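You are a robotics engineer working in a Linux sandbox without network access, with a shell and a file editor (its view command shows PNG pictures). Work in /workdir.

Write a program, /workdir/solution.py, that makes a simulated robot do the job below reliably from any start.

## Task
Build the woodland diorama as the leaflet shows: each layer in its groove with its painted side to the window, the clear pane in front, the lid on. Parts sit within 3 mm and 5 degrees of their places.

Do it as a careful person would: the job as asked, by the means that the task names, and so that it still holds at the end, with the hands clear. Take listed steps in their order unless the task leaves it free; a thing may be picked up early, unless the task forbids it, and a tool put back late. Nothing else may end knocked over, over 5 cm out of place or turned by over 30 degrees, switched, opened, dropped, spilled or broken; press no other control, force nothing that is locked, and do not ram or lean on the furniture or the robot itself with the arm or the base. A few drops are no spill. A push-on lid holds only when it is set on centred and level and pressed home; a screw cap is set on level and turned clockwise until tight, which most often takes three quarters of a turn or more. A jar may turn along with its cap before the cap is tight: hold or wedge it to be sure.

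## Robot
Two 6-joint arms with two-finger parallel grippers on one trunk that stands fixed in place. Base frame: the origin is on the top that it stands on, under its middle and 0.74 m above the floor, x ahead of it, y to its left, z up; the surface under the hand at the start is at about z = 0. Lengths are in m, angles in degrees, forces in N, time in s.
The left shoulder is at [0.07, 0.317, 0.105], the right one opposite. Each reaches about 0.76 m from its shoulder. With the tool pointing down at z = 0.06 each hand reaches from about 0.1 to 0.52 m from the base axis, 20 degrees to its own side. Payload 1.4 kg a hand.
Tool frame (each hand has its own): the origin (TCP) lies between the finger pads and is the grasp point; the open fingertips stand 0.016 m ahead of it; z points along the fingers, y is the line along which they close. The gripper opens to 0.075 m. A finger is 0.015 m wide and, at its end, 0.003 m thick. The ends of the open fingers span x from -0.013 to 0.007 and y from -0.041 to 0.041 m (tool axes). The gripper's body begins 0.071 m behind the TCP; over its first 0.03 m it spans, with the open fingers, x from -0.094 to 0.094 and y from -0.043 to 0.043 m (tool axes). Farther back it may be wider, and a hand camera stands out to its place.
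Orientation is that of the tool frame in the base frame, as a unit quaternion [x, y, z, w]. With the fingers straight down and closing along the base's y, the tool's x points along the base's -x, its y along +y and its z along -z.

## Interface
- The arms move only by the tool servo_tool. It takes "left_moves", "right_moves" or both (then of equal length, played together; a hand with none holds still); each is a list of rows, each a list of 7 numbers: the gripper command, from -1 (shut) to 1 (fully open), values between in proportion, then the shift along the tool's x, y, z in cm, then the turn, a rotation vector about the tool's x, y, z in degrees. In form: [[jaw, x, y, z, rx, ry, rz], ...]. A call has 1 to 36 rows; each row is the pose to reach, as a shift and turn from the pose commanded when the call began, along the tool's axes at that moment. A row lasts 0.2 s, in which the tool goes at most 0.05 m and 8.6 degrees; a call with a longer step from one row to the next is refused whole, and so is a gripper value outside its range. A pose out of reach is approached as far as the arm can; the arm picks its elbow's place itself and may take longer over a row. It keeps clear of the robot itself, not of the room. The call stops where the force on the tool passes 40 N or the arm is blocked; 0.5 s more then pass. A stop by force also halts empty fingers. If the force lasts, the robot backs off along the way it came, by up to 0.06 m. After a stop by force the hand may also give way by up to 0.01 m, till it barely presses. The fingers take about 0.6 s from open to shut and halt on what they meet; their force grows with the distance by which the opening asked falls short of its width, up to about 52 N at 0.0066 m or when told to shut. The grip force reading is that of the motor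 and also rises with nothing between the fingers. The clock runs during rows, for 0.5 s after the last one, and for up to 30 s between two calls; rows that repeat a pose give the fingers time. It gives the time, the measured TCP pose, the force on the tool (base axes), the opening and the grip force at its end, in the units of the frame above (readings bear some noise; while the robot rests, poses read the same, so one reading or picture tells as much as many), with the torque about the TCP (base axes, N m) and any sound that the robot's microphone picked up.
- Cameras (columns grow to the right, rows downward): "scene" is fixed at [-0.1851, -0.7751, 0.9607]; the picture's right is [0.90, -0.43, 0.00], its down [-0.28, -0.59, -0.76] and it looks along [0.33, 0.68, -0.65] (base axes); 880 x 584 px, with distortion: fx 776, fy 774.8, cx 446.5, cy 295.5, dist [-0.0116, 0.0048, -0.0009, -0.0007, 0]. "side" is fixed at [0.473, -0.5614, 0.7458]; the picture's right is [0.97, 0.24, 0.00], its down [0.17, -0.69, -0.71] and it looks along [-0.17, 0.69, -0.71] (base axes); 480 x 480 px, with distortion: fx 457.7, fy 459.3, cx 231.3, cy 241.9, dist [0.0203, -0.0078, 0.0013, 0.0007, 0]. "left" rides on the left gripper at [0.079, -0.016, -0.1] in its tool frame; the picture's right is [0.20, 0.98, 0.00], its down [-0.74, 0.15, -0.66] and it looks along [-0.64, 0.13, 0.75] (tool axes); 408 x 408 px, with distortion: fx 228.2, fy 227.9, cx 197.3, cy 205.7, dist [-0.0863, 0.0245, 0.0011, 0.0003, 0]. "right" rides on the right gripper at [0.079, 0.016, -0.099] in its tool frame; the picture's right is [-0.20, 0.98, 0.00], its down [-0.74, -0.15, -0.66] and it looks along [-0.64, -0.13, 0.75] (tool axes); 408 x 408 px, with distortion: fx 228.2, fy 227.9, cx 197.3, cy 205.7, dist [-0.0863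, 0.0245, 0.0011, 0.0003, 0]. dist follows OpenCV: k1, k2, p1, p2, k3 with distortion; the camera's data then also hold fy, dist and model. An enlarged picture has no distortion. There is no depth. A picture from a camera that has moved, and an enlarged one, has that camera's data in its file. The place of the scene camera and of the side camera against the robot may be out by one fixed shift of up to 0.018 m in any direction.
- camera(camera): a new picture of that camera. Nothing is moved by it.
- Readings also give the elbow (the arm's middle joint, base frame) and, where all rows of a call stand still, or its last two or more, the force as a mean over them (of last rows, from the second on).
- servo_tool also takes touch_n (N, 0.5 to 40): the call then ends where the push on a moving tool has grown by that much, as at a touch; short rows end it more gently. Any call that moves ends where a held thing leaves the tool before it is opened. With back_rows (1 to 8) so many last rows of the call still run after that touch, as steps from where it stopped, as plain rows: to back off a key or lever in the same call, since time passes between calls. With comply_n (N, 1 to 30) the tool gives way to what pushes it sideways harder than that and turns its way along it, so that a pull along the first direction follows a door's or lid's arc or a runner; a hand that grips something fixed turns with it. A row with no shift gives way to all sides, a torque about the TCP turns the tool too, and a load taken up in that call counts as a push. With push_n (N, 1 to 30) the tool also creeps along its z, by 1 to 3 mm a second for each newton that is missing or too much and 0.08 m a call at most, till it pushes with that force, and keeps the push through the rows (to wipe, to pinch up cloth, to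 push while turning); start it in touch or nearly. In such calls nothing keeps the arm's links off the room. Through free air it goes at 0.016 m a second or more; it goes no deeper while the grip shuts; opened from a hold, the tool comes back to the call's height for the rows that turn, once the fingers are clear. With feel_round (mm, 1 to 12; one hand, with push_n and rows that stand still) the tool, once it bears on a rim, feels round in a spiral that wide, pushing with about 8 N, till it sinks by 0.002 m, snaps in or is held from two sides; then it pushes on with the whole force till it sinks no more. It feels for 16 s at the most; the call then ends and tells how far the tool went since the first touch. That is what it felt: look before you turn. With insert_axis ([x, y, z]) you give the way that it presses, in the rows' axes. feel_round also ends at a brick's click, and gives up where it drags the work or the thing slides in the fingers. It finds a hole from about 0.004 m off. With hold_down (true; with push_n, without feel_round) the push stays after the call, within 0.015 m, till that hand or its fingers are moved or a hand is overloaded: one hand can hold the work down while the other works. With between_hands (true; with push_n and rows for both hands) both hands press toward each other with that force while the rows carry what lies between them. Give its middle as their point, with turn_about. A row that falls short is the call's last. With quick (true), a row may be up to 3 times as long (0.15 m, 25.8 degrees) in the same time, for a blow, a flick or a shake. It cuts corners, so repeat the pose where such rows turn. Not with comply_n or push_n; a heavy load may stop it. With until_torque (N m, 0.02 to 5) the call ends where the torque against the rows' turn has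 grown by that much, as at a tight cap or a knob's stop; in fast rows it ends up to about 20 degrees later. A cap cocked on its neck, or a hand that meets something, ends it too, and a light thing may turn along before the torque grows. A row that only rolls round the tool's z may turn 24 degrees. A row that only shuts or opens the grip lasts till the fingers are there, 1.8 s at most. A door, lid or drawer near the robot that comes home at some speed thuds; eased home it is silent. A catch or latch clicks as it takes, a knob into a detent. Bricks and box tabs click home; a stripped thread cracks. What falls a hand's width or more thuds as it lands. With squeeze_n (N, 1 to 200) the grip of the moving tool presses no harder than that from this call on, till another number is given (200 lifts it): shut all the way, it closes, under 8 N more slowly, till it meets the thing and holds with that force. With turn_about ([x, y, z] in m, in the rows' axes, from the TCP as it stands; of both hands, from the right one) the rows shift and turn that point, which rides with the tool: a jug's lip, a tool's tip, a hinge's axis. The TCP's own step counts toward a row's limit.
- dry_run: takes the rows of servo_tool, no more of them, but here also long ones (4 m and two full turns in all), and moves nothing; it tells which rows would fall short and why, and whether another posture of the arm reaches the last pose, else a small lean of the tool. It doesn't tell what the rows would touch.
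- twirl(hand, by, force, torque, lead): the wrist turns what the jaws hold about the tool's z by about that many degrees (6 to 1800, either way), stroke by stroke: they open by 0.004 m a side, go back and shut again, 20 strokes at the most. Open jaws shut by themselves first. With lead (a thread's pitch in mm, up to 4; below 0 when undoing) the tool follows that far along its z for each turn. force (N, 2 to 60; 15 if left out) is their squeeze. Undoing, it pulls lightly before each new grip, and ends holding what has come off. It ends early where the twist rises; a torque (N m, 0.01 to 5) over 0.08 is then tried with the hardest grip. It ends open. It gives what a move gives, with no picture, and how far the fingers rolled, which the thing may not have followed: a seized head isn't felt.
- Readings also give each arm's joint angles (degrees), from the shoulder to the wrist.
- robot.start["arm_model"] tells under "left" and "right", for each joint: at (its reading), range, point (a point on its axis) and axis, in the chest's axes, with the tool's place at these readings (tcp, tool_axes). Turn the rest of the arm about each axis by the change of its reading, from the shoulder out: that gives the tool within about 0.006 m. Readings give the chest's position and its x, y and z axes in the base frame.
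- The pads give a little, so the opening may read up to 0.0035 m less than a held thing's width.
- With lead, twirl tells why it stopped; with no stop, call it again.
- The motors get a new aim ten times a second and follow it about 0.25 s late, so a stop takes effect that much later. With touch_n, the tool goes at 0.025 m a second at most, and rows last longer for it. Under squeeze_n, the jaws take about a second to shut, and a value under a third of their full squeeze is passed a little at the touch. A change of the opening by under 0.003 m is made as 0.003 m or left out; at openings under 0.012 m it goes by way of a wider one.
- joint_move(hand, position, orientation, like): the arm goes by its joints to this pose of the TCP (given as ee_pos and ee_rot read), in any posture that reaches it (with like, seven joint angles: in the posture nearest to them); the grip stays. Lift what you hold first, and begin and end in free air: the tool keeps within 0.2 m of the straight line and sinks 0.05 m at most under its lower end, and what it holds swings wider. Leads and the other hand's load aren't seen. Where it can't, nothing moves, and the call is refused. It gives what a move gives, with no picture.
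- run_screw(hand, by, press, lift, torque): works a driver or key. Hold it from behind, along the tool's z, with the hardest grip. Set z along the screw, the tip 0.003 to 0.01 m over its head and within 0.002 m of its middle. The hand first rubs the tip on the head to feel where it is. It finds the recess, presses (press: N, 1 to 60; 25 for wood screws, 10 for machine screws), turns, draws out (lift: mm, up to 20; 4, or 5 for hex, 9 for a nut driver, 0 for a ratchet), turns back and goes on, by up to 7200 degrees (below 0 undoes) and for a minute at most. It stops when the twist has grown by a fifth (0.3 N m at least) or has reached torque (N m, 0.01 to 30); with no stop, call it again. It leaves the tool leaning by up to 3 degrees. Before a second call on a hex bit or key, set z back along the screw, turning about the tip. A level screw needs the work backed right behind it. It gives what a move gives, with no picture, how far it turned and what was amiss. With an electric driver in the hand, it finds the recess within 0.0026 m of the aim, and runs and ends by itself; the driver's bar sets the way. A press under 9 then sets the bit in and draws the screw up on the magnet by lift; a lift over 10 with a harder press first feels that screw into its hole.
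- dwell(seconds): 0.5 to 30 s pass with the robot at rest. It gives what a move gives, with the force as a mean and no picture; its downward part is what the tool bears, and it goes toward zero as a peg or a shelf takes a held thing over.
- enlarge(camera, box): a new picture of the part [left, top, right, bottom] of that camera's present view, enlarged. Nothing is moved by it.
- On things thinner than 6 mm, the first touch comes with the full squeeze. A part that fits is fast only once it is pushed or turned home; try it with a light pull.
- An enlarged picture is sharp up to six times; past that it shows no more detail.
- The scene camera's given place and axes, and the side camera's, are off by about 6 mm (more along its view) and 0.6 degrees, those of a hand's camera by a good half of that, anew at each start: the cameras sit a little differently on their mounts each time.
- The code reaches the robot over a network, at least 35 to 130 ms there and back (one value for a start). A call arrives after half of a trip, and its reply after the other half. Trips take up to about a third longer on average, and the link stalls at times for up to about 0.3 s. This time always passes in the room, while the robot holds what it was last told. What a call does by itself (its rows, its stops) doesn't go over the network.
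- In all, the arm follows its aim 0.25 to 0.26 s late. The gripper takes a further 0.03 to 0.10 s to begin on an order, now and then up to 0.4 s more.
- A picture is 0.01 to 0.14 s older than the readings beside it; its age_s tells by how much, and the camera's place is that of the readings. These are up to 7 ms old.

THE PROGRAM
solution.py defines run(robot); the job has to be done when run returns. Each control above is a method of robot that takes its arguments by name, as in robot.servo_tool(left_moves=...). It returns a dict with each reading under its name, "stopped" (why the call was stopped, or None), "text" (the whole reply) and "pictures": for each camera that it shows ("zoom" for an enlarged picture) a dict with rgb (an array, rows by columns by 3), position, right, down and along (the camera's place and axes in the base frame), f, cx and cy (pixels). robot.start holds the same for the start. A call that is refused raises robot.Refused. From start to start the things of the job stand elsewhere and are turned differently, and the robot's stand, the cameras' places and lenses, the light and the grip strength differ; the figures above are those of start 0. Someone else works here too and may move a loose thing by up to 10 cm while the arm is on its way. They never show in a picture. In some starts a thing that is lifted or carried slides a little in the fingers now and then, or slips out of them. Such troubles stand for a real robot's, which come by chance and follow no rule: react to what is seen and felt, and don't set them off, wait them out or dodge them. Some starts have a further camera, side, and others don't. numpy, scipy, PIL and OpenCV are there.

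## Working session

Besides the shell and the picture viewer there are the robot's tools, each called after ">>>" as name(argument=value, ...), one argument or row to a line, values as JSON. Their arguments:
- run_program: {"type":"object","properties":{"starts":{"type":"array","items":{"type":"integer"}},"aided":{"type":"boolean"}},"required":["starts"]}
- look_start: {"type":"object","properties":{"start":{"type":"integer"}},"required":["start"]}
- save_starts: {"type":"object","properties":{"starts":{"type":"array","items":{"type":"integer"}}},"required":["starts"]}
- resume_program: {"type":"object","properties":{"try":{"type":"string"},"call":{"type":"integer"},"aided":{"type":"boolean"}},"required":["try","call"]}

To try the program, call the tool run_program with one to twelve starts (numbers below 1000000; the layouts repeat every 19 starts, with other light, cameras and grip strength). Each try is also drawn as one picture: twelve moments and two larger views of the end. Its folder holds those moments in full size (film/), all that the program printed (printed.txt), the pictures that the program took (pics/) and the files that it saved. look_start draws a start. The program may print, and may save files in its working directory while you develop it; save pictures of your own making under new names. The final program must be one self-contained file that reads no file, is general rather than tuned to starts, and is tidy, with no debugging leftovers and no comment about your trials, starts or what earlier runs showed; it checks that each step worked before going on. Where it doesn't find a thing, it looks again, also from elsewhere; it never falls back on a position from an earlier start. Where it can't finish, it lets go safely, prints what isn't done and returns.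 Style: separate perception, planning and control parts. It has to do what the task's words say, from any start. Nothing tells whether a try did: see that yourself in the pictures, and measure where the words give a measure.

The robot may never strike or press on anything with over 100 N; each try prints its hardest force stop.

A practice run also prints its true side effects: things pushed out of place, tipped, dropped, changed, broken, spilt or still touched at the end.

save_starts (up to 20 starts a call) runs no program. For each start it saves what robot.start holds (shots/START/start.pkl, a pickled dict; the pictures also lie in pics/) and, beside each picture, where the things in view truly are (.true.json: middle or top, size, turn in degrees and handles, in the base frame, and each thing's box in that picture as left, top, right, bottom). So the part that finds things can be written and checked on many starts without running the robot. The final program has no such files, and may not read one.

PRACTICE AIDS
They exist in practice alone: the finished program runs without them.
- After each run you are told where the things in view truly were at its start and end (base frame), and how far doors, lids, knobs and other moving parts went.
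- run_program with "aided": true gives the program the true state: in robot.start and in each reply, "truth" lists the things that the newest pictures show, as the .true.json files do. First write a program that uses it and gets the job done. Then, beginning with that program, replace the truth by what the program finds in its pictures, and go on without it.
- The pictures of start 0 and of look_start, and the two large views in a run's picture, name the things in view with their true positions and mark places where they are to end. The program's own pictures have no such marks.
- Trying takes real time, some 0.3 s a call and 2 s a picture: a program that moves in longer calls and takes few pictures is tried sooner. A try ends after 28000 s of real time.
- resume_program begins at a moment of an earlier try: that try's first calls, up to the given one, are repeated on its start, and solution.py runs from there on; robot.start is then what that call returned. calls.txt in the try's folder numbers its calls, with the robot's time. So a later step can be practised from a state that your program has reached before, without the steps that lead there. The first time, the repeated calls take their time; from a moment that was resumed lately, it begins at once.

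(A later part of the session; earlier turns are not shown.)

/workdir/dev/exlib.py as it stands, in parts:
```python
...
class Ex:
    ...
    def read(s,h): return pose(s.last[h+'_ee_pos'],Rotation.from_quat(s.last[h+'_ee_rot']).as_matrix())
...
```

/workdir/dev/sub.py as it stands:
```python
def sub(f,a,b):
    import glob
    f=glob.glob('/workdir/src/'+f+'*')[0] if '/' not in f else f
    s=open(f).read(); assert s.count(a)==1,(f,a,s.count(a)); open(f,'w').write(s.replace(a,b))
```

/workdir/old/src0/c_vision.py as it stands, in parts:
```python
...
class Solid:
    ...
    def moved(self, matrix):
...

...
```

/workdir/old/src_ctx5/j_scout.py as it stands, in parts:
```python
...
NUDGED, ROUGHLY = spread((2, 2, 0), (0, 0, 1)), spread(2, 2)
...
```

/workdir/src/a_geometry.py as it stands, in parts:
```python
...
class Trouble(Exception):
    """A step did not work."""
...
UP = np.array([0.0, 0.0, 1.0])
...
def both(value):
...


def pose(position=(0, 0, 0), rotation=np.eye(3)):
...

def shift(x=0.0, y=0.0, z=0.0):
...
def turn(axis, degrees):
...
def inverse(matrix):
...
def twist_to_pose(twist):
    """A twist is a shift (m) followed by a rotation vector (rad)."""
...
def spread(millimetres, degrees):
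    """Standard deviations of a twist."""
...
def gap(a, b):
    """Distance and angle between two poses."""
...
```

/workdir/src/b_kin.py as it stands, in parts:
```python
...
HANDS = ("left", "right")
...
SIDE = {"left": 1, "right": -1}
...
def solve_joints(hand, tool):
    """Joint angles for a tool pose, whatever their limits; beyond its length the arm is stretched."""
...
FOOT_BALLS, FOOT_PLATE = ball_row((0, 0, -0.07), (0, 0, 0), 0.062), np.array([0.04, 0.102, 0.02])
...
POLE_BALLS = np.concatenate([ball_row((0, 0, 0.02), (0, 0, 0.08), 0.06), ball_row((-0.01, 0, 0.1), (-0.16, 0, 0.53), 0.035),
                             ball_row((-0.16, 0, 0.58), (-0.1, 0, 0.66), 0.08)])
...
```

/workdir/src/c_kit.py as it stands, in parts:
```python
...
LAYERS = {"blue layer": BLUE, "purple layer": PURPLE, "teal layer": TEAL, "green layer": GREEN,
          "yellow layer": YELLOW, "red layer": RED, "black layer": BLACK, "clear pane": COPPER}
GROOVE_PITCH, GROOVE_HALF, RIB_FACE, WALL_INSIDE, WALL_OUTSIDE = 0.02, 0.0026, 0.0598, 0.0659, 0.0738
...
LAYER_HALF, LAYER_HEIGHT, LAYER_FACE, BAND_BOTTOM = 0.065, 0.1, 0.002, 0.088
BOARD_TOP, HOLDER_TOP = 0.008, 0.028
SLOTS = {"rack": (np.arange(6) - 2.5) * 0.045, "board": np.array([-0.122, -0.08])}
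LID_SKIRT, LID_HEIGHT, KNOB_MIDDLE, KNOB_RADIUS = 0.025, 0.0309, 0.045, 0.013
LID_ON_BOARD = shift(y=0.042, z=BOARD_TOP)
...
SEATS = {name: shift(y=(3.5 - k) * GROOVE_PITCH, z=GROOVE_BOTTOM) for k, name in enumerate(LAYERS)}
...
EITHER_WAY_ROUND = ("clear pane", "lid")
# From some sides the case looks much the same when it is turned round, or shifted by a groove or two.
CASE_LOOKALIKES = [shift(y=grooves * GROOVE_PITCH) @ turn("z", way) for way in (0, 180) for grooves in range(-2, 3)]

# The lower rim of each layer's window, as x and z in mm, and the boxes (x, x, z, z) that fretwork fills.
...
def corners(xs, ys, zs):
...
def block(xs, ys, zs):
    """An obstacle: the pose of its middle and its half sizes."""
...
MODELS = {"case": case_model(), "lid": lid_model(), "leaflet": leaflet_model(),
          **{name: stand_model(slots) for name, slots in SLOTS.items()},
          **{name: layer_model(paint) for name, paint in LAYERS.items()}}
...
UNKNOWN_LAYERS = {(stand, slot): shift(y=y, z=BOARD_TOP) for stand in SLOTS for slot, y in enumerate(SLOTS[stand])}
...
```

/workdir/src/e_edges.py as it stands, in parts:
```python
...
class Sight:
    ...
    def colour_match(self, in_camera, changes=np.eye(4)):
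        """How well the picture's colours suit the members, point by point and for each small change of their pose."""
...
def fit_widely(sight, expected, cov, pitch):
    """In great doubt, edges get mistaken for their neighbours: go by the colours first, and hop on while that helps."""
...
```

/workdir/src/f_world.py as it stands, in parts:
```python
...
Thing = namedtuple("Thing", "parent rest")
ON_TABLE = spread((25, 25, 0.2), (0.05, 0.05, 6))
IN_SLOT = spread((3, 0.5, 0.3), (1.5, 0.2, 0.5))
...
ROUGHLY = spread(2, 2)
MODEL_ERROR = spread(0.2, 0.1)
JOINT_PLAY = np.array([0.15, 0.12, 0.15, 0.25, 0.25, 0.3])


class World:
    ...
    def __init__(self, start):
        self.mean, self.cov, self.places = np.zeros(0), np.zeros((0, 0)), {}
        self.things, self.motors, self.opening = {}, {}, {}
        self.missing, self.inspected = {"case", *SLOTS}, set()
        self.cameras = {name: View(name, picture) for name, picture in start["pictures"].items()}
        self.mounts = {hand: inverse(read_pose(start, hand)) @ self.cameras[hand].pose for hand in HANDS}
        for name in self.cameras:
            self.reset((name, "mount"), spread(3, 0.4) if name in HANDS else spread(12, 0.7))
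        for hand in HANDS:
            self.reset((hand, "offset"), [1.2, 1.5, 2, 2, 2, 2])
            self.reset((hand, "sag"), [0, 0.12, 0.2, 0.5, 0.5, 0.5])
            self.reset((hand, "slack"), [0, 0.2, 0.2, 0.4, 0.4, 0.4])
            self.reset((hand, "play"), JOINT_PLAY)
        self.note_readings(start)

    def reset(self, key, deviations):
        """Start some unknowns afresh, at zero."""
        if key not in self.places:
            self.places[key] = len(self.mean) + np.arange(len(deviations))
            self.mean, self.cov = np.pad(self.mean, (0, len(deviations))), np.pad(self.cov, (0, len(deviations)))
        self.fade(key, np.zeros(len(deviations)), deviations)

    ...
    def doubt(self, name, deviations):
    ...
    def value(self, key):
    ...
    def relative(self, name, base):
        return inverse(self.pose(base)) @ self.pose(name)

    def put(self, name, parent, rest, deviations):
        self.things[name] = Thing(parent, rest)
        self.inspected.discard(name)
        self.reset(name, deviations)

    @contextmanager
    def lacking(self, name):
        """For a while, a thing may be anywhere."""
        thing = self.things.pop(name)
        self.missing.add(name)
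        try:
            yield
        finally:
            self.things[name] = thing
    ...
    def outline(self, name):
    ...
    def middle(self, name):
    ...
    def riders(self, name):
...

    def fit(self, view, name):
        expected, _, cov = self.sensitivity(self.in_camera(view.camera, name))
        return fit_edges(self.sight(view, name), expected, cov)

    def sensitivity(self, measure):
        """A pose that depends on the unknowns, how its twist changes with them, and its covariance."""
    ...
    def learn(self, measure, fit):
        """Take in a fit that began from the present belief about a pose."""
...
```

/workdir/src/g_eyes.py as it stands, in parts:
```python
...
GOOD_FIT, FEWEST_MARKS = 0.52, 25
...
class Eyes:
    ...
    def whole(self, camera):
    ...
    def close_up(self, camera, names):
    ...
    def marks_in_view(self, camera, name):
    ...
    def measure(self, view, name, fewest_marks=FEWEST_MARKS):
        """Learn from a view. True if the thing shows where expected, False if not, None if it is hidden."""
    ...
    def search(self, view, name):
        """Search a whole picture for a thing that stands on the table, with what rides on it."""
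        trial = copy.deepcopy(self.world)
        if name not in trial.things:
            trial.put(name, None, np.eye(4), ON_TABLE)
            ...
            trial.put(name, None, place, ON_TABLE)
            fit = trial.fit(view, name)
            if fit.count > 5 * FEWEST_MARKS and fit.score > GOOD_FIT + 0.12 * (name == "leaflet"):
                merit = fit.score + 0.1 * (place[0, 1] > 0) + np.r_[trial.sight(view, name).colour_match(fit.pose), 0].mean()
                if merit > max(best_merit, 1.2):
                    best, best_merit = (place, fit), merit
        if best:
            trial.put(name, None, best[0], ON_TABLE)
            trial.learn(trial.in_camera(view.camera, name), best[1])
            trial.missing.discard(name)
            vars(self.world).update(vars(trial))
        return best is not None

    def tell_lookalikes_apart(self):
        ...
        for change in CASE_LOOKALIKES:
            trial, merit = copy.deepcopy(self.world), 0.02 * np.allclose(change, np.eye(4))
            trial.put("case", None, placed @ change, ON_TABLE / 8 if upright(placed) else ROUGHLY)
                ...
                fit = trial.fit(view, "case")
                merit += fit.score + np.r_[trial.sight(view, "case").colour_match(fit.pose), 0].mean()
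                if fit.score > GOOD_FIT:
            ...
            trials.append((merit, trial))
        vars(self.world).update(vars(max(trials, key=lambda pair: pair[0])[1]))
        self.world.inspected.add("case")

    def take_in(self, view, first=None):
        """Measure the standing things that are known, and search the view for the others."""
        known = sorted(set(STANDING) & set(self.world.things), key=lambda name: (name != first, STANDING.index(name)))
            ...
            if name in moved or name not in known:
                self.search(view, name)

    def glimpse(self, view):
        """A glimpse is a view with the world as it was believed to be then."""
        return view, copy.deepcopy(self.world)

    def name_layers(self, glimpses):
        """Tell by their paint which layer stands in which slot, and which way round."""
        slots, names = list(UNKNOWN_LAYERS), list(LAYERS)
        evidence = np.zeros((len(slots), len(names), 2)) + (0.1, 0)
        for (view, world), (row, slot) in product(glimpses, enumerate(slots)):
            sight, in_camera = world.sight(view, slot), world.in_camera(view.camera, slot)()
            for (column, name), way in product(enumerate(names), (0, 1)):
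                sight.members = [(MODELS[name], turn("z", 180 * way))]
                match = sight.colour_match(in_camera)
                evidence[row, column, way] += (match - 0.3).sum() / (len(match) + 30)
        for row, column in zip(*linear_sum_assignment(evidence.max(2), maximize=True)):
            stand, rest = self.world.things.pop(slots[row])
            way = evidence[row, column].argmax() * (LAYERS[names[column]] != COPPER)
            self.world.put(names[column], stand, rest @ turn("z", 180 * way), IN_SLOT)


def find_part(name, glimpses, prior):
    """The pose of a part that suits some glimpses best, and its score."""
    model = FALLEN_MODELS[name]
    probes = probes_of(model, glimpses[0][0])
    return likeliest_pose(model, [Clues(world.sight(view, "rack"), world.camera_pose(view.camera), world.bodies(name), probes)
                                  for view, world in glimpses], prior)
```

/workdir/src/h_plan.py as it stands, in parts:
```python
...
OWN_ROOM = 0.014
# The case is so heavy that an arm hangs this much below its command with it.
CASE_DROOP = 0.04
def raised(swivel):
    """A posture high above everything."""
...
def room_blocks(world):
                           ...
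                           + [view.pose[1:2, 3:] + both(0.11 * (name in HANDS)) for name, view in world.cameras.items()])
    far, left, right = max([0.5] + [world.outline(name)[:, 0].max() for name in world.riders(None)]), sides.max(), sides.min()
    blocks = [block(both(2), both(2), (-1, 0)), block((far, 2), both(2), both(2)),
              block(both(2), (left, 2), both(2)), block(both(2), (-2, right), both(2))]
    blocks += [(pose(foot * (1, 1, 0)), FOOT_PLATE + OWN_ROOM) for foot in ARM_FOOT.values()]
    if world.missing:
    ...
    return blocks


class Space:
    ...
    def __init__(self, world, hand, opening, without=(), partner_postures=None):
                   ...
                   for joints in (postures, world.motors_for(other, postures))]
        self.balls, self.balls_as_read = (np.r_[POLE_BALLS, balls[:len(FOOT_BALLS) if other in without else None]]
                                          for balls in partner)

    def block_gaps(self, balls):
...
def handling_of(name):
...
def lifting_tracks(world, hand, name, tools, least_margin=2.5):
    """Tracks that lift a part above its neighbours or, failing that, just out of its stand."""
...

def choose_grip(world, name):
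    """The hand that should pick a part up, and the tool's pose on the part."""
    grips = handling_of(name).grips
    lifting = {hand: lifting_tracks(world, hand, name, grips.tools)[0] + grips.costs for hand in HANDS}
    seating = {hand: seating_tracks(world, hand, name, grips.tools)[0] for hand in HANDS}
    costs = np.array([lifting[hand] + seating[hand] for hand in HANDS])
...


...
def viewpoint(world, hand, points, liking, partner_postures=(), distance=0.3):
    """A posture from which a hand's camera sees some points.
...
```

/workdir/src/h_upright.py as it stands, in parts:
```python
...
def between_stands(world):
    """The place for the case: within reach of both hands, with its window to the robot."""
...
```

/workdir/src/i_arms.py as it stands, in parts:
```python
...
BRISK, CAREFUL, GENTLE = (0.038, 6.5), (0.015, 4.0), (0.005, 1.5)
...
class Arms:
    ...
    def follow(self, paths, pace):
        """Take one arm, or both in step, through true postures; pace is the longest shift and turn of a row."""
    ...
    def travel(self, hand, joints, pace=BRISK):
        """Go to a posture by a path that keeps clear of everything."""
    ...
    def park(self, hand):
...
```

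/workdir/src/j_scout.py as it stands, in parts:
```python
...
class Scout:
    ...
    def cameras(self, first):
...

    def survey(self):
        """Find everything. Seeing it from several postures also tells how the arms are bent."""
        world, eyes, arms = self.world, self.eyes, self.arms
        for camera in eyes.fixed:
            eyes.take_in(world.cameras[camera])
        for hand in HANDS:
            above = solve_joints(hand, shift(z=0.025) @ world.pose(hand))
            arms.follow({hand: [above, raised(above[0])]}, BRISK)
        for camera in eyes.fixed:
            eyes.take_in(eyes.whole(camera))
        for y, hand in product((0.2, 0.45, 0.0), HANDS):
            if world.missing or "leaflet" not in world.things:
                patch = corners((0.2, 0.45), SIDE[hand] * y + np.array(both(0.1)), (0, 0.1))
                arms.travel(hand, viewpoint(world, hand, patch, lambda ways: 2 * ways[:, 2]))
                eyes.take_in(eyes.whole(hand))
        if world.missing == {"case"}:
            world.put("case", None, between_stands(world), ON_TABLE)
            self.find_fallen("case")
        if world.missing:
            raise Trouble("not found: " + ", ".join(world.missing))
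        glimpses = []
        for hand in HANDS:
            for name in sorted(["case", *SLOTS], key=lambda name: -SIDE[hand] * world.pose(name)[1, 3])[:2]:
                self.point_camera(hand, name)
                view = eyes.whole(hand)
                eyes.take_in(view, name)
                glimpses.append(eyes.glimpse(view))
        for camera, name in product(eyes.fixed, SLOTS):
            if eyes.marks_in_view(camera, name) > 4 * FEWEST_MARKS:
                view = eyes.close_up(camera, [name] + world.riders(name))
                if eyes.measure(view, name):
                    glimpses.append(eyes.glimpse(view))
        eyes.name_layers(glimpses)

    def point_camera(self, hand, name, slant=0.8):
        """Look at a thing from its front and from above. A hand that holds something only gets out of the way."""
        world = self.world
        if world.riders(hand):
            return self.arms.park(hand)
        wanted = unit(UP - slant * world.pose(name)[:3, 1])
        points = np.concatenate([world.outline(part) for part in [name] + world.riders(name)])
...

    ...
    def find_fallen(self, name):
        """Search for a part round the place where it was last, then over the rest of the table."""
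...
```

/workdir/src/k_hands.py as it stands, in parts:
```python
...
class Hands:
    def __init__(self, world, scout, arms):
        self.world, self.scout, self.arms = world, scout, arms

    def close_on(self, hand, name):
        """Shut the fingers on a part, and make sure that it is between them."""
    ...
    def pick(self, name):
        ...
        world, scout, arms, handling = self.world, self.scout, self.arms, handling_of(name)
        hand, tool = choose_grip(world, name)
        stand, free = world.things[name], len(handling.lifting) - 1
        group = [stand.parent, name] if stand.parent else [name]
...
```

```bash
cd /workdir && cat src/e_fallen.py
```

```text
# ======================================================================
# Perception: searching for a part that may be any way up
# ======================================================================

# Probes are points on a part's faces and edges, by turns. A face's probe has a material and no tangent,
# an edge's the reverse. floors tells how much each may speak against a pose, and weights how well it
# shows from each direction in a grid.
Probes = namedtuple("Probes", "points tangents materials floors weights")
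BEARINGS, SEARCH_REACH, GROUND_CELL = 8, 0.39, 0.003


def face_probes(model, count):
    """Points on a model's surface with their normals and materials; thin sides and rare materials get their share."""
    points, materials = [], []
    for eye in model.middle + 3 * unit(RANDOM.normal(size=(200, 3))) * np.ptp(model.bounds, axis=0):
        rays = RANDOM.uniform(model.bounds[0], model.bounds[-1], (50, 3)) - eye
        depth, material = model.first_hit(eye, rays)
        points += list(eye + depth[material > GLASS, None] * rays[material > GLASS])
        materials += list(material[material > GLASS])
    odds = np.bincount(materials)[materials] ** -0.5
    chosen = RANDOM.choice(len(odds), count, p=odds / odds.sum())
    normals = []
    for point in np.c_[points, np.ones(len(points))][chosen]:
        planes = min(model.planes, key=lambda planes: abs((planes @ point).max()))
        normals.append(planes[(planes @ point).argmax(), :3])
    return np.array(points)[chosen], np.array(normals), np.array(materials)[chosen]


def probes_of(model, view, count=300):
    points, normals, materials = face_probes(model, count)
    sight, faces, edges = Sight(view, [(model, np.eye(4))], [], np.zeros((0, 4))), [], []
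    ways = unit(corners(*[range(-3, 4)] * 3) + (0.01, 0.02, 0.03))
    for way in ways:
        eye, across = model.middle + way * view.focal[0] / view.size[1], unit(np.cross(way, UP))
        faces.append((model.first_hit(eye, points - eye)[0] > 0.9999) * (normals @ way).clip(0, 0.6))
        shown = sight.borders(inverse(pose(eye, np.c_[across, np.cross(across, way), -way])))[0]
        edges.append(np.isin(range(len(model.points)), shown) * np.linalg.norm(np.cross(model.tangents, way), axis=1))
    marks = np.resize(RANDOM.permutation(np.nonzero(np.mean(edges, 0) > 0.1)[0]), count)
    areas = np.ptp(model.bounds, axis=0).min() / np.ptp(model.bounds, axis=0)
    weights = np.hstack([part / (part.mean(1, keepdims=True) + 0.01) * np.cbrt(np.abs(ways) @ areas)[:, None]
                         for part in (np.array(faces), np.array(edges)[:, marks])])
    floors = np.r_[np.where(np.abs(normals) @ areas > 0.2, -1, -0.05), -np.ones(count)]
    order = np.arange(2 * count).reshape(2, -1).T.ravel()
    return Probes(np.r_[points, model.points[marks]][order], np.r_[0 * points, model.tangents[marks]][order],
                  np.r_[materials, 0 * materials][order], np.float32(floors[order]), np.float32(weights[:, order]))


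def edge_maps(view, faintest):
    """For each bearing, how clearly a picture shows an edge that runs that way."""
    down, right = np.gradient(np.log(cv2.GaussianBlur(view.smooth, (0, 0), 0.7) + 25), axis=(0, 1))
    doubled = cv2.GaussianBlur(np.dstack([(down ** 2 - right ** 2).mean(2), -2 * (right * down).mean(2)]), (0, 0), 0.7)
    contrast, bearing = np.linalg.norm(doubled, axis=2), np.arctan2(doubled[..., 1], doubled[..., 0])
    crest = (2 * contrast / (cv2.dilate(contrast, np.ones((3, 3))) + 1e-12)).clip(0, 1)
    aligned = np.cos(bearing[..., None] - np.float32(np.arange(BEARINGS) * 2 * np.pi / BEARINGS))
    return (crest * contrast / (contrast + faintest ** 2))[..., None] * (3 * aligned - 1.7).clip(0, 1)


class Clues:
    """Where a picture without distortion shows edges and materials that the known bodies do not account for."""

    def __init__(self, sight, camera, bodies, probes):
        view, self.probes, self.kinds = sight.view, probes, np.unique(probes.materials[::2])
        self.size, self.focal, self.eye, rays = view.size, view.focal[0], camera[:3, 3], view.rays(2)
        self.projection = np.r_[np.c_[np.diag(view.focal), view.centre + 0.5], [UP]] @ inverse(camera)[:3]
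        hits = first_hit(bodies, self.eye, rays.reshape(-1, 3) @ camera[:3, :3].T)
        depth, known = (cv2.resize(np.float32(values.reshape(rays.shape[:2]).clip(0, 99)), tuple(view.size),
                                   interpolation=cv2.INTER_NEAREST) for values in hits)
        self.depth = np.pad(np.where(sight.robot_mask(), -1, depth)[1:-1, 1:-1], 1)
        tones, printed, near = tone(view.smooth), 0.8 * np.isin(known, (PAPER, SCENERY)), np.ones((7, 7))
        outlined = (cv2.morphologyEx(known, cv2.MORPH_GRADIENT, near) > 0) | (depth - cv2.erode(depth, near) > 0.02)
        # The table may look just like plywood.
        known[known == BACKGROUND] = PLYWOOD
        coloured = np.max([likeness(tones, kind) * cv2.dilate(np.uint8(known == kind), near)
                           for kind in set(np.unique(known)) - {SCENERY}] + [printed], 0)
        # A thin painted rim is blurred with its lighter surroundings.
        restored = tone((view.smooth - 0.7 * cv2.morphologyEx(view.smooth, cv2.MORPH_BLACKHAT, np.ones((5, 5)))).clip(0))
        colours = [np.maximum(likeness(tones, kind, 2), likeness(restored, kind, 2)) for kind in self.kinds]
        self.found = np.uint8(255 * np.dstack([edge_maps(view, 0.008 if COPPER in self.kinds else 0.015)] + colours))
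        self.expected = np.dstack([np.uint8(255 * np.maximum(0.8 * outlined, printed))] * BEARINGS
                                  + [np.uint8(255 * coloured)] * len(colours))
        self.evidence = None

    def soften(self, site, radius):
        """Let each clue count within some distance. Edges count for less where there are many."""
        size = 2 * int(radius * self.focal / np.linalg.norm(self.eye - site)) + 1
        found = cv2.blur(cv2.dilate(self.found, np.ones((size, size))), (size, size))
        chance = cv2.blur(found, (4 * size + 21,) * 2) * (np.arange(found.shape[2]) < BEARINGS)
        self.evidence = np.int8(np.float32(found) / 255 * (150 - np.float32(np.maximum(self.expected, chance)) / 2.55) - 50)

    def at(self, pixels, depths, channels):
        """The evidence at some places in the picture, from -0.5 to 1; none where they are hidden."""
        columns, rows = (np.int32(values.clip(0, size - 1)) for values, size in zip(pixels, self.size.tolist()))
        index = rows * int(self.size[0]) + columns
        shown = (depths < self.depth.take(index) + 0.004) & (depths > 0.03)
        return self.evidence.take(index * self.evidence.shape[2] + channels) * shown * np.float32(0.01)

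    def material_at(self, points, material):
        x, y, depths = self.projection[:, :3] @ points.T + self.projection[:, 3:]
        return self.at((x, y) / depths.clip(0.01), depths, BEARINGS + list(self.kinds).index(material))

    def support(self, poses, count):
        """How well the picture suits each of some poses, judged at so many probes."""
        probes, onto = self.probes, np.float32(self.projection @ poses).transpose(1, 0, 2)
        points = onto @ np.float32(np.c_[probes.points[:count], np.ones(count)].T)
        depths, tangents = points[2].clip(0.01), onto[..., :3] @ np.float32(probes.tangents[1:count:2].T)
        pixels = points[:2] / depths
        right, down = tangents[:2] - pixels[..., 1::2] * tangents[2]
        channels = np.tile(BEARINGS + np.int32(np.searchsorted(self.kinds, probes.materials[:count])), (len(poses), 1))
        channels[:, 1::2] = np.int32(np.arctan2(down, right) * (BEARINGS / np.pi) + (BEARINGS + 0.5)) % BEARINGS
        ways = unit(np.einsum("nji,nj->ni", poses[:, :3, :3], self.eye - poses[:, :3, 3]) - probes.points.mean(0))
        weights = probes.weights[np.int32(3 * ways + 3.5) @ (49, 7, 1), :count]
        return (np.maximum(self.at(pixels, depths, channels), probes.floors[:count]) * weights).mean(1)


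class OnGround:
    """Where a part may have come to rest among the known bodies round a site."""

    def __init__(self, model, bodies, site):
        self.model, self.site, self.steps = model, site, np.arange(-SEARCH_REACH, SEARCH_REACH, GROUND_CELL)
        eye = site + 100 * UP
        depth = first_hit(bodies, eye, site + corners(self.steps, self.steps, [0]) - eye)[0]
        heights = np.float32(100 * (1 - depth.clip(0, 1))).reshape(len(self.steps), -1)
        self.least, self.most = cv2.erode(heights, np.ones((3, 3))), cv2.dilate(heights, np.ones((3, 3)))

    def above(self, points, heights):
        cells = np.int32((points[..., :2] - self.site[:2] + SEARCH_REACH) / GROUND_CELL + 0.5).clip(0, len(heights) - 1)
        return points[..., 2] - heights[cells[..., 0], cells[..., 1]]

    def throws(self, all_clues, size=5000):
        """Batches of random poses: any way up where the part's paint shows, and about flat anywhere."""
        probes = all_clues[0].probes
        paint = max(set(probes.materials[::2]) - {PLYWOOD}, key=list(probes.materials).count)
        cells = self.site + corners(self.steps[::2], self.steps[::2], np.arange(0.002, 0.2, 0.007))
        odds = sum(clues.material_at(cells, paint).clip(-0.1) for clues in all_clues).clip(1e-3).astype(float) ** 4
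        odds *= self.above(cells, self.least) > 0
        for spots in RANDOM.choice(cells, (12, size), p=odds / odds.sum()):
            yaw, tip, roll = RANDOM.uniform(0, 360, (3, size))
            roll[::2] -= roll[::2] % 90
            yield (pose(spots) @ turn("z", yaw) @ turn("x", tip) @ turn("y", roll)
                   @ pose(-RANDOM.choice(probes.points[probes.materials == paint], size)))
        for spots in RANDOM.normal(self.site, 0.1, (30, size, 3)):
            yaw, spin = RANDOM.uniform(0, 360, (2, size))
            over = RANDOM.choice(both(90), size) * (np.ptp(self.model.bounds, axis=0).argmin() == 1)
            poses = (pose(spots) @ turn("z", yaw) @ turn("x", RANDOM.normal(0, 9, size)) @ turn("z", spin)
                     @ turn("x", over) @ pose(-self.model.middle))
            yield shift(z=-self.above(apply(poses, probes.points[:40]), self.least).min(1)) @ poses

    def misfit(self, poses, points):
        """How much some poses sink into things, lack a rest on some side, or are far from the site."""
        points, middles = apply(poses, points), apply(poses, self.model.middle)
        sunk = (-self.above(points, self.least) / 0.004 - 0.3).clip(0, 1).mean(1)
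        gaps, spokes = self.above(points, self.most).clip(0), (points - middles[:, None])[..., :2]
        unsteady = np.max([(gaps + (spokes @ way).clip(0)).min(1) for way in circle(1)[::2]], 0)
        return (3 * sunk + (30 * gaps.min(1) - 0.06).clip(0, 0.5) + (3 * unsteady - 0.02).clip(0, 0.05)
                + 0.4 * np.square(middles - self.site)[:, :2].sum(1))


class InFingers:
    """Where a part may be that was last known to be pinched at some point."""

    def __init__(self, last, pinch):
        self.last, self.site = last, pinch

    def throws(self, _, size=5000):
        for width in np.geomspace(0.003, 0.015, 6):
            yield pose(self.site) @ jolts(width, size, 40) @ pose(-self.site) @ self.last

    def misfit(self, poses, _):
        return gap(self.last, poses)[1] / 15000


def jolts(width, count, turn_per_metre=25):
    """Random small moves."""
    twists = RANDOM.normal(size=(count, 6)) * width * RANDOM.uniform(0.2, 1, (count, 1))
    return pose(twists[:, :3], Rotation.from_rotvec(turn_per_metre * twists[:, 3:]).as_matrix())


def best_distinct(model, poses, scores, count):
    """The best poses that differ from each other."""
    poses, kept = poses[np.argsort(-scores)[:5000]], []
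    places = apply(poses, model.bounds[[0, 3, 5, 6]])
    while len(kept) < count and len(poses):
        kept.append(poses[0])
        apart = np.abs(places - places[0]).max((1, 2)) > 0.01
        poses, places = poses[apart], places[apart]
    return np.array(kept)


def likeliest_pose(model, all_clues, prior):
    """Throw a part at random, and let the best throws creep to where they suit the clues. Gives a score too."""
    def rate(poses, count):
        return sum(clues.support(poses, count) for clues in all_clues) / len(all_clues)

    flips = [turn("y", quarter) @ turn("z", half) for quarter in (0, 90, 180, 270) for half in (0, 180)] + [turn("z", 90)]
    poses = scores = None
    for size, radius, count in (400, 0.005, 80), (150, 0.003, 120), (50, 0.0015, 300), (12, 0.0007, 600):
        for clues in all_clues:
            clues.soften(prior.site, radius)
        if poses is None:
            poses, scores = map(np.concatenate, zip(*[(batch, rate(batch, 50)) for batch in prior.throws(all_clues)]))
        poses = best_distinct(model, poses, scores, size)
        for stride in np.geomspace(1.5 * radius + 0.002, 0.4 * radius + 0.0002, 10 + count // 50):
            moves = pose(model.middle) @ np.r_[flips, jolts(stride, 24)] @ pose(-model.middle)
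            trials = (poses[:, None] @ moves).reshape(-1, 4, 4)
            scores = (rate(trials, count) - prior.misfit(trials, all_clues[0].probes.points[1:count:2])).reshape(len(poses), -1)
            poses, scores = trials[np.arange(len(poses)) * len(moves) + scores.argmax(1)], scores.max(1)
    return poses[scores.argmax()], scores.max()
```

```bash
cd /workdir && export OMP_NUM_THREADS=1 OPENBLAS_NUM_THREADS=1 && sed -n '1,50p' src/d_view.py; sed -n 1,40p src/a_geometry.py; cat dev/v_find.py | head -20; cat dev/dry.sh; ls dev
```

```text
# ======================================================================
# Perception: pictures and colours
# ======================================================================

class View:
    """A picture and its camera as reported. The camera's axes are right, down and along."""

    def __init__(self, camera, picture, cast=1.0):
        self.camera, self.rgb, self.cast = camera, np.asarray(picture["rgb"]), cast
        axes = np.c_[picture["right"], picture["down"], picture["along"]]
        self.pose = pose(picture["position"], Rotation.from_matrix(axes).as_matrix())
        self.focal = np.array([picture["f"], picture.get("fy", picture["f"])], float)
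        self.centre = np.array([picture["cx"], picture["cy"]], float)
        self.dist = np.asarray(picture.get("dist", np.zeros(5)), float)
        self.size = np.array(self.rgb.shape[1::-1])
        self.smooth = cv2.GaussianBlur((self.rgb / cast).astype(np.float32), (0, 0), 0.6)

    def pixels(self, points):
        """Where points, given in the camera's frame, show in the picture."""
        flat = points[..., :2] / np.maximum(points[..., 2:], 1e-3)
        if self.dist.any():
            k1, k2, p1, p2 = self.dist[:4]
            x, y = flat[..., 0], flat[..., 1]
            r2 = np.minimum(x * x + y * y, 3.0)
            flat = flat * (1 + k1 * r2 + k2 * r2 * r2)[..., None] + np.stack(
                [2 * p1 * x * y + p2 * (r2 + 2 * x * x), p1 * (r2 + 2 * y * y) + 2 * p2 * x * y], -1)
        return flat * self.focal + self.centre

    def rays(self, every):
        """Rays of unit depth through a grid of pixels, by rows."""
        grid = np.dstack(np.meshgrid(*(np.arange(0, size, every, float) for size in self.size)))
        flat = cv2.undistortPoints(((grid - self.centre) / self.focal).reshape(-1, 1, 2), np.eye(3), self.dist)
        return np.dstack([flat.reshape(grid.shape), np.ones(grid.shape[:2])])

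    def holds(self, pixels, border=2):
        return ((pixels >= border) & (pixels <= self.size - 1 - border)).all(-1)


def sample(image, pixels):
    """The image's values at pixel positions of any array shape."""
    flat = pixels.reshape(-1, 2).clip(-1e4, 1e4).astype(np.float32)
    padded = np.concatenate([flat, np.zeros((1024 - len(flat) % 1024, 2), np.float32)])
    values = cv2.remap(image, padded.reshape(-1, 1024, 2), None, cv2.INTER_LINEAR, borderMode=cv2.BORDER_REPLICATE)
    return values.reshape((-1,) + image.shape[2:])[:len(flat)].reshape(pixels.shape[:-1] + image.shape[2:])


# Each material's colour in shade, in full light, and with a sheen on it.
COLOURS = {DARK_WOOD: ((38, 26, 17), (120, 82, 54), (140, 108, 85)),
"""Builds the woodland diorama: seven painted layers and a clear pane go into the grooves
of a case, back to front, and the lid goes on top.

Perception fits models of the kit to pictures, and one Kalman filter holds both where the
things are and how the arms and cameras differ from their readings. Planning picks a hand,
a grip and collision-free paths. Control carries them out and checks each step.
"""

import copy
from collections import namedtuple
from contextlib import contextmanager, suppress
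from functools import lru_cache
from itertools import combinations, product

import cv2
import numpy as np
from scipy.optimize import linear_sum_assignment
from scipy.spatial import ConvexHull, cKDTree
from scipy.spatial.transform import Rotation


class Trouble(Exception):
    """A step did not work."""


class NoWay(Trouble):
    """A step could not be planned."""


class Hopeless(Exception):
    """Trying again would not help."""


# ======================================================================
# Geometry. Poses are 4x4 matrices, or stacks of them; lengths are in m,
# angles in degrees.
# ======================================================================

UP = np.array([0.0, 0.0, 1.0])
RANDOM = np.random.default_rng(0)
from drops import *
run=sys.argv[1]; F=pickle.load(open(f'/workdir/runs/{run}/finds.pkl','rb')); L=loadlog(run); ims=[]
for a in sys.argv[2:]:
    f=F[int(a)]; f['L']=L; print(a,f['name'],f['site'])
    for v,w in glimpses(f)[-4:]:
        im=v.rgb.copy(); m=FALLEN_MODELS[f['name']]
        for p in v.pixels(apply(inverse(w.camera_pose(v.camera))@f['found'][0],m.points[::3])):
            if np.abs(p).max()<5000: cv2.circle(im,tuple(np.int32(p).tolist()),1,(255,0,255),-1)
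        ims.append(cv2.resize(im,(380,int(380*im.shape[0]/im.shape[1])),interpolation=cv2.INTER_AREA))
sheet(ims,4)
export OMP_NUM_THREADS=1 OPENBLAS_NUM_THREADS=1; cd /workdir/dev
python3 t_dry2.py $1 0 1 2 3 5 6 7 8 9 > /tmp/p1.txt 2>&1 &
python3 t_dry2.py $1 10 11 12 13 14 15 16 17 18 > /tmp/p2.txt 2>&1; wait; cat /tmp/p1.txt /tmp/p2.txt
around.sh
ba0.py
ba1.py
ba2.py
brief.sh
cal0.py
cal1.py
cal_004_start12.pkl
cal_004_start5.pkl
col.pkl
col0.py
common.py
debug.py
drops.py
dry.sh
ex1.py
ex2.py
ex3.py
ex4.py
ex5.py
ex6.py
exlib.py
fall.sh
fits
grip1.py
kin0.py
mk_first.py
mkex.sh
reach.py
reach2.py
resume.txt
show.py
sub.py
t_a.py
t_balls.py
t_body.py
t_cam.py
t_col.py
t_dead.py
t_dry.py
t_dry2.py
t_fall.py
t_find.py
t_first.py
t_hoist.py
t_jam.py
t_lag.py
t_leaf.py
t_lid.py
t_lift.py
t_loose.py
t_marg.py
t_meet.py
t_pane.py
t_plan.py
t_r2.py
t_refit.py
t_rescue.py
t_right.py
t_tex.py
t_tip.py
t_twin.py
t_wall.py
t_wb.py
t_why.py
tex.pkl
v_clue.py
v_fall.py
v_find.py
v_flats.py
v_set.py
x1.py
x2.py
x3.py
x4.py
x5.py
x6.py
xlib.py
```

```bash
cd /workdir && export OMP_NUM_THREADS=1 OPENBLAS_NUM_THREADS=1 && cat > /tmp/e.py <<'E'
exec(open('/workdir/dev/sub.py').read())
sub('c_','''SLOTS = {"rack": (np.arange(6) - 2.5) * 0.045, "board": np.array([-0.122, -0.08])}
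''','''SLOTS = {"rack": (np.arange(6) - 2.5) * SLOT_PITCH, "board": np.array([-0.122, -0.08])}
''')
sub('c_','BOARD_TOP, HOLDER_TOP = 0.008, 0.028','BOARD_TOP, HOLDER_TOP, SLOT_PITCH = 0.008, 0.028, 0.045')
sub('c_','''# From some sides the case looks much the same when it is turned round, or shifted by a groove or two.
CASE_LOOKALIKES = [shift(y=grooves * GROOVE_PITCH) @ turn("z", way) for way in (0, 180) for grooves in range(-2, 3)]
''','''# From some sides the case and the rack look much the same when they are shifted by a groove or a slot, or turned round.
PITCHES = {"case": GROOVE_PITCH, **dict.fromkeys(SLOTS, SLOT_PITCH)}
CASE_LOOKALIKES = [shift(y=grooves * GROOVE_PITCH) @ turn("z", way) for way in (0, 180) for grooves in range(-2, 3)]
RACK_LOOKALIKES = [shift(y=slots * SLOT_PITCH) for slots in range(-2, 3)]
''')
sub('f_','''    def reset(self, key, deviations):''','''    def fork(self):
        """A copy that can come to believe something else. The cameras stay shared."""
        return copy.deepcopy(self, {id(self.cameras): self.cameras})

    def adopt(self, fork):
        vars(self).update(vars(fork))

    def forget_bend(self, hand):
        """Start afresh on how an arm and its camera differ from their readings."""
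        self.reset((hand, "mount"), spread(3, 0.4))
        self.reset((hand, "offset"), [1.2, 1.5, 2, 2, 2, 2])
        self.reset((hand, "sag"), [0, 0.12, 0.2, 0.5, 0.5, 0.5])
        self.reset((hand, "slack"), [0, 0.2, 0.2, 0.4, 0.4, 0.4])
        self.reset((hand, "play"), JOINT_PLAY)

    def reset(self, key, deviations):''')
sub('f_','''        for name in self.cameras:
            self.reset((name, "mount"), spread(3, 0.4) if name in HANDS else spread(12, 0.7))
        for hand in HANDS:
            self.reset((hand, "offset"), [1.2, 1.5, 2, 2, 2, 2])
            self.reset((hand, "sag"), [0, 0.12, 0.2, 0.5, 0.5, 0.5])
            self.reset((hand, "slack"), [0, 0.2, 0.2, 0.4, 0.4, 0.4])
            self.reset((hand, "play"), JOINT_PLAY)
''','''        for name in self.cameras:
            if name in HANDS:
                self.forget_bend(name)
            else:
                self.reset((name, "mount"), spread(13, 0.8))
''')
sub('f_','''    @contextmanager
''','''    def move(self, name, change):
        """Believe a thing to be a known step away, and keep all that was learnt."""
        (parent, rest), learnt = self.things[name], twist_to_pose(self.value(name))
        self.things[name] = Thing(parent, rest @ learnt @ change @ inverse(learnt))
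        return self

    @contextmanager
''')
sub('f_','''    def fit(self, view, name):
        expected, _, cov = self.sensitivity(self.in_camera(view.camera, name))
''','''    def fit(self, view, name, quick=False):
        expected, _, cov = self.sensitivity(self.in_camera(view.camera, name))
        if not quick and name in PITCHES and np.sqrt(cov[0, 0] + cov[1, 1]) > GREAT_DOUBT:
            return fit_widely(self.sight(view, name), expected, cov, PITCHES[name])
''')
sub('f_','MODEL_ERROR = spread(0.2, 0.1)\n','MODEL_ERROR = spread(0.2, 0.1)\nGREAT_DOUBT = 0.014\n')
sub('g_','''        trial = copy.deepcopy(self.world)
        if name not''','''        trial = self.world.fork()
        if name not''')
sub('g_','''            fit = trial.fit(view, name)
            if fit.count > 5 * FEWEST_MARKS and fit.score > GOOD_FIT + 0.12 * (name == "leaflet"):
                merit = fit.score + 0.1 * (place[0, 1] > 0) + np.r_[trial.sight(view, name).colour_match(fit.pose), 0].mean()
                if merit > max(best_merit, 1.2):
                    best, best_merit = (place, fit), merit
        if best:
            trial.put(name, None, best[0], ON_TABLE)
            trial.learn(trial.in_camera(view.camera, name), best[1])
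            trial.missing.discard(name)
            vars(self.world).update(vars(trial))
''','''            fit = trial.fit(view, name, quick=True)
            if fit.count > 5 * FEWEST_MARKS and fit.score > GOOD_FIT + 0.12 * (name == "leaflet"):
                merit = trial.sight(view, name).merit(fit) + 0.1 * (place[0, 1] > 0)
                if merit > max(best_merit, 1.18):
                    best, best_merit = (place, fit), merit
        if best:
            trial.put(name, None, best[0], ON_TABLE)
            fit = max(best[1], trial.fit(view, name), key=trial.sight(view, name).merit)
            trial.learn(trial.in_camera(view.camera, name), fit)
            trial.missing.discard(name)
            self.world.adopt(trial)
''')
sub('g_','trial, merit = copy.deepcopy(self.world), 0.02','trial, merit = self.world.fork(), 0.02')
sub('g_','merit += fit.score + np.r_[trial.sight(view, "case").colour_match(fit.pose), 0].mean()','merit += trial.sight(view, "case").merit(fit)')
sub('g_','vars(self.world).update(vars(max(trials, key=lambda pair: pair[0])[1]))','self.world.adopt(max(trials, key=lambda pair: pair[0])[1])')
sub('g_','return view, copy.deepcopy(self.world)','return view, self.world.fork()')
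sub('g_','''"""Measure the standing things that are known, and search the view for the others."""''','''"""Measure the standing things that are known, and search the view for the others. Gives those that seemed moved."""''')
sub('g_','''                self.search(view, name)

    def glimpse''','''                self.search(view, name)
        return moved

    def glimpse''')
s=open('/workdir/src/g_eyes.py').read(); a=s.index('    def name_layers'); b=s.index('def find_part')
s=s[:a]+'''    def name_layers(self, glimpses):
        """Tell by their paint which layer stands in which slot and which way round, and whether the rack is a slot off."""
        readings = []
        for change in RACK_LOOKALIKES:
            evidence = sum(paint_evidence(view, world.fork().move("rack", change)) for view, world in glimpses) + (0.1, 0)
            order = linear_sum_assignment(evidence.max(2), maximize=True)
            readings.append((evidence[order], order[1], change))
        evidence, order, change = max(readings, key=lambda reading: reading[0].max(1).sum())
        self.world.move("rack", change).doubt("rack", NUDGED)
        for slot, name, ways in zip(UNKNOWN_LAYERS, np.take(list(LAYERS), order).tolist(), evidence):
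            stand, rest = self.world.things.pop(slot)
            self.world.put(name, stand, rest @ turn("z", 180 * ways.argmax() * (name not in EITHER_WAY_ROUND)), IN_SLOT)


def paint_evidence(view, world):
    """How much a view speaks for each layer, either way round, being the one in each slot."""
    evidence = np.zeros((len(UNKNOWN_LAYERS), len(LAYERS), 2))
    for row, slot in enumerate(UNKNOWN_LAYERS):
        sight, in_camera = world.sight(view, slot), world.in_camera(view.camera, slot)()
        for (column, name), way in product(enumerate(LAYERS), (0, 1)):
            sight.members = [(MODELS[name], turn("z", 180 * way))]
            match = sight.colour_match(in_camera)
            evidence[row, column, way] = (match - 0.3).sum() / (len(match) + 30)
    return evidence


'''+s[b:]
open('/workdir/src/g_eyes.py','w').write(s)

s=open('/workdir/src/j_scout.py').read(); a=s.index('    def survey'); b=s.index('    def point_camera')
s=s[:a]+'''    def survey(self):
        """Find everything, learn how the arms are bent, and tell the layers apart."""
        world, eyes = self.world, self.eyes
        for camera in eyes.fixed:
            eyes.take_in(world.cameras[camera])
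        for hand in HANDS:
            above = solve_joints(hand, shift(z=0.025) @ world.pose(hand))
            self.arms.follow({hand: [above, raised(above[0])]}, BRISK)
        self.overview()
        self.find_the_rest()
        glimpses = [glimpse for hand in HANDS for glimpse in self.calibrate(hand)]
        for camera, name in product(eyes.fixed, SLOTS):
            if eyes.marks_in_view(camera, name) > 4 * FEWEST_MARKS:
                view = eyes.close_up(camera, [name] + world.riders(name))
                if eyes.measure(view, name):
                    glimpses.append(eyes.glimpse(view))
        eyes.name_layers(glimpses)

    def overview(self):
        for camera in self.eyes.fixed:
            self.eyes.take_in(self.eyes.whole(camera))

    def scan(self, hand, patch, way):
        """Search a patch of the room with a hand's camera, from about some direction."""
        with suppress(NoWay):
            self.arms.travel(hand, viewpoint(self.world, hand, patch, lambda ways: 2 * ways @ way))
        self.eyes.take_in(self.eyes.whole(hand))

    def find_the_rest(self):
        """Let the hands' cameras search for what the fixed ones have not shown."""
        world = self.world
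        for y, hand in product((0.2, 0.45, 0.0), HANDS):
            if world.missing:
                self.scan(hand, corners((0.2, 0.45), both(0.1), (0, 0.1)) + (0, SIDE[hand] * y, 0), UP)
        if world.missing == {"case"}:
            world.put("case", None, between_stands(world), ON_TABLE)
            self.find_fallen("case")
        if world.missing:
            raise Trouble("not found: " + ", ".join(world.missing))
        for hand in HANDS:
            if "leaflet" not in world.things:
                self.scan(hand, corners((0.5, 0.65), both(0.25), (0, 0.25)) + (0, world.middle("case")[1], 0), (-0.8, 0, 0.6))

    def calibrate(self, hand):
        """Show a hand's camera the case and a stand, anew if they do not agree on how the arm is bent. Gives its glimpses."""
        world, eyes = self.world, self.eyes
        for attempt, slant in enumerate((0.8, 0.4, 1.1)):
            if attempt:
                self.arms.park(hand)
                world.forget_bend(hand)
                self.overview()
            glimpses, agreed = [], True
            for name in "case", max(SLOTS, key=lambda stand: SIDE[hand] * world.pose(stand)[1, 3]):
                self.point_camera(hand, name, slant)
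                view = eyes.whole(hand)
                agreed &= name not in eyes.take_in(view, name)
                glimpses.append(eyes.glimpse(view))
            if agreed:
                break
        return glimpses

'''+s[b:]
open('/workdir/src/j_scout.py','w').write(s)

sub('h_p','''    far, left, right = max([0.5] + [world.outline(name)[:, 0].max() for name in world.riders(None)]), sides.max(), sides.min()
    blocks = [block(both(2), both(2), (-1, 0)), block((far, 2), both(2), both(2)),
              block(both(2), (left, 2), both(2)), block(both(2), (-2, right), both(2))]
''','''    far = max([0.5] + [world.outline(name)[:, 0].max() + 0.12 * (name in SLOTS) for name in world.riders(None)])
    blocks = [block(both(2), both(2), (-1, 0)), block((far, 2), both(2), both(2)),
              block(both(2), (sides.max(), 2), both(2)), block(both(2), (-2, sides.min()), both(2))]
''')
sub('h_p','''        self.balls, self.balls_as_read = (np.r_[POLE_BALLS, balls[:len(FOOT_BALLS) if other in without else None]]
                                          for balls in partner)
''','''        if other in without:
            partner = [balls[:len(FOOT_BALLS)] + (0, 0, 0, SHOULDER_ROOM) for balls in partner]
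        self.balls, self.balls_as_read = (np.r_[POLE_BALLS, balls] for balls in partner)
''')
sub('h_p','''# The case is so heavy''','''# An arm that makes way for the other still needs this much round its foot.
SHOULDER_ROOM = 0.02
# The case is so heavy''')
sub('h_p','''def choose_grip(world, name):
    """The hand that should pick a part up, and the tool's pose on the part."""
    grips = handling_of(name).grips
    lifting = {hand: lifting_tracks(world, hand, name, grips.tools)[0] + grips.costs for hand in HANDS}
''','''def choose_grip(world, name, tried=()):
    """The hand that should pick a part up and the tool's pose on the part, preferably unlike such pairs tried before."""
    grips = handling_of(name).grips
    lifting = {hand: lifting_tracks(world, hand, name, grips.tools)[0] + grips.costs for hand in HANDS}
    for hand, tool in tried:
        lifting[hand] += 1.5 + 3 * (gap(tool, grips.tools)[1] < 8)
''')
sub('k_','''        self.world, self.scout, self.arms = world, scout, arms
''','''        self.world, self.scout, self.arms = world, scout, arms
        self.tried = {name: [] for name in SEATS}
''')
sub('k_','''        hand, tool = choose_grip(world, name)
''','''        hand, tool = choose_grip(world, name, self.tried[name])
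        self.tried[name].append((hand, tool))
''')
E
python3 /tmp/e.py; for r in 217 221 222; do grep -v "fit#" runs/028_start$r/debug.txt | grep -B5 -m1 Setback | cut -c1-140; done; sh dev/dry.sh 1 | tail -22 | cut -c1-200
```

```text
  SEATED red layer [0. 0. 0. 0. 0. 0.]
pick ['black layer'] t=475.1 real=808 call=218
      call219 left rows25 lag [ 0.3 -0.  -0.2 -0.6 -0.6  0.8] strain 3.9 F [-1.2, 0.1, -0.5] w 0.0129 
      call220 right rows2 lag [-0.1 -0.2 -0.2  0.5 -0.1  0.1] strain 1.4 F [1.0, -0.2, -0.9] w 0.0359 
      call221 right rows22 lag [-0.1  0.3 -0.4 -0.4 -0.2 -0.2] strain 2.5 F [-0.8, -3.0, 1.2] w 0.0359 
Setback: the black layer is out of reach.
  SEATED yellow layer [0. 0. 0. 0. 0. 0.]
pick ['red layer'] t=344.4 real=619 call=164
      call165 left rows25 lag [-0.5 -0.2  0.1 -0.   0.7 -1. ] strain 0.9 F [-0.3, 0.3, 1.5] w 0.0129 
      call166 right rows2 lag [-0.3 -0.2 -0.3  1.  -0.  -0. ] strain 2.3 F [0.1, 0.0, 0.4] w 0.0363 
      call167 right rows15 lag [-0.  -0.3  0.9 -0.1  0.1  0.3] strain 3.2 F [0.1, -0.1, 0.2] w 0.0363 
Setback: the red layer is out of reach.
      call114 right rows2 lag [ 0.  -0.1  0.1 -0.5 -0.1 -0. ] strain 2.1 F [0.7, 0.9, 1.2] w 0.0129 
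      call115 right rows8 lag [ 0.   0.5 -0.8  1.1 -0.2  0.1] strain 2.3 F [-3.4, -2.8, -1.2] w 0.0129 
check_seated ['teal layer'] t=212.2 real=466 call=115
  SEATED teal layer [0. 0. 0. 0. 0. 0.]
pick ['green layer'] t=212.2 real=468 call=117
Setback: no grip takes the green layer to its place.
 0 182 181 189 187 201 175 245 167 158 17s
slow right [ 40. -35. 120.  46.  33. -18.] [73. 52. 51.  8.  9. -3.] 4 2.436324119567871
 1 195 353H 227 179 204 176 214 191 181 18s
 2 219 227 187 196 204 263 199 334H 163 17s
 3 187 170 191 315H 181 151 166 178 161 16s
 5 198 209 190 210 175 185 176 326H 153 14s
 6 176 213 157 184 232 178 206 202 149 18s
 7 168 201 195 197 172 165 335H 344H 172 13s
 8 210 312H 160 315H 213 207 197 176 155 17s
 9 177 207 178 191 157 169 197 193 157 11s
slow left [  18.   -4.   73.   71.  -43. -107.] [ -95.  -50.  136.   67.   52. -100.] 4 2.227327585220337
10 181 239 167 188 239 189 210 204 152 18s
11 172 216 366H 164 177 170 245 356H 156 13s
12 186 208 177 195 211 185 164 218 192 16s
13 335H 197 170 314H 338H 333H 313H 171 157 13s
slow right [-44. -22. 125.  57.  61. -93.] [110. -51. 127.  51. -31.  64.] 7 2.208211660385132
14 196 177 186 179 161 152 154 243 177 17s
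15 191 221 185 164 209 185 192 183 174 16s
16 179 267 177 317H 185 149 242 164 165 15s
17 182 201 170 186 218 231 175 364H 188 16s
18 190 206 202 217 174 186 241 339H 150 15s
```

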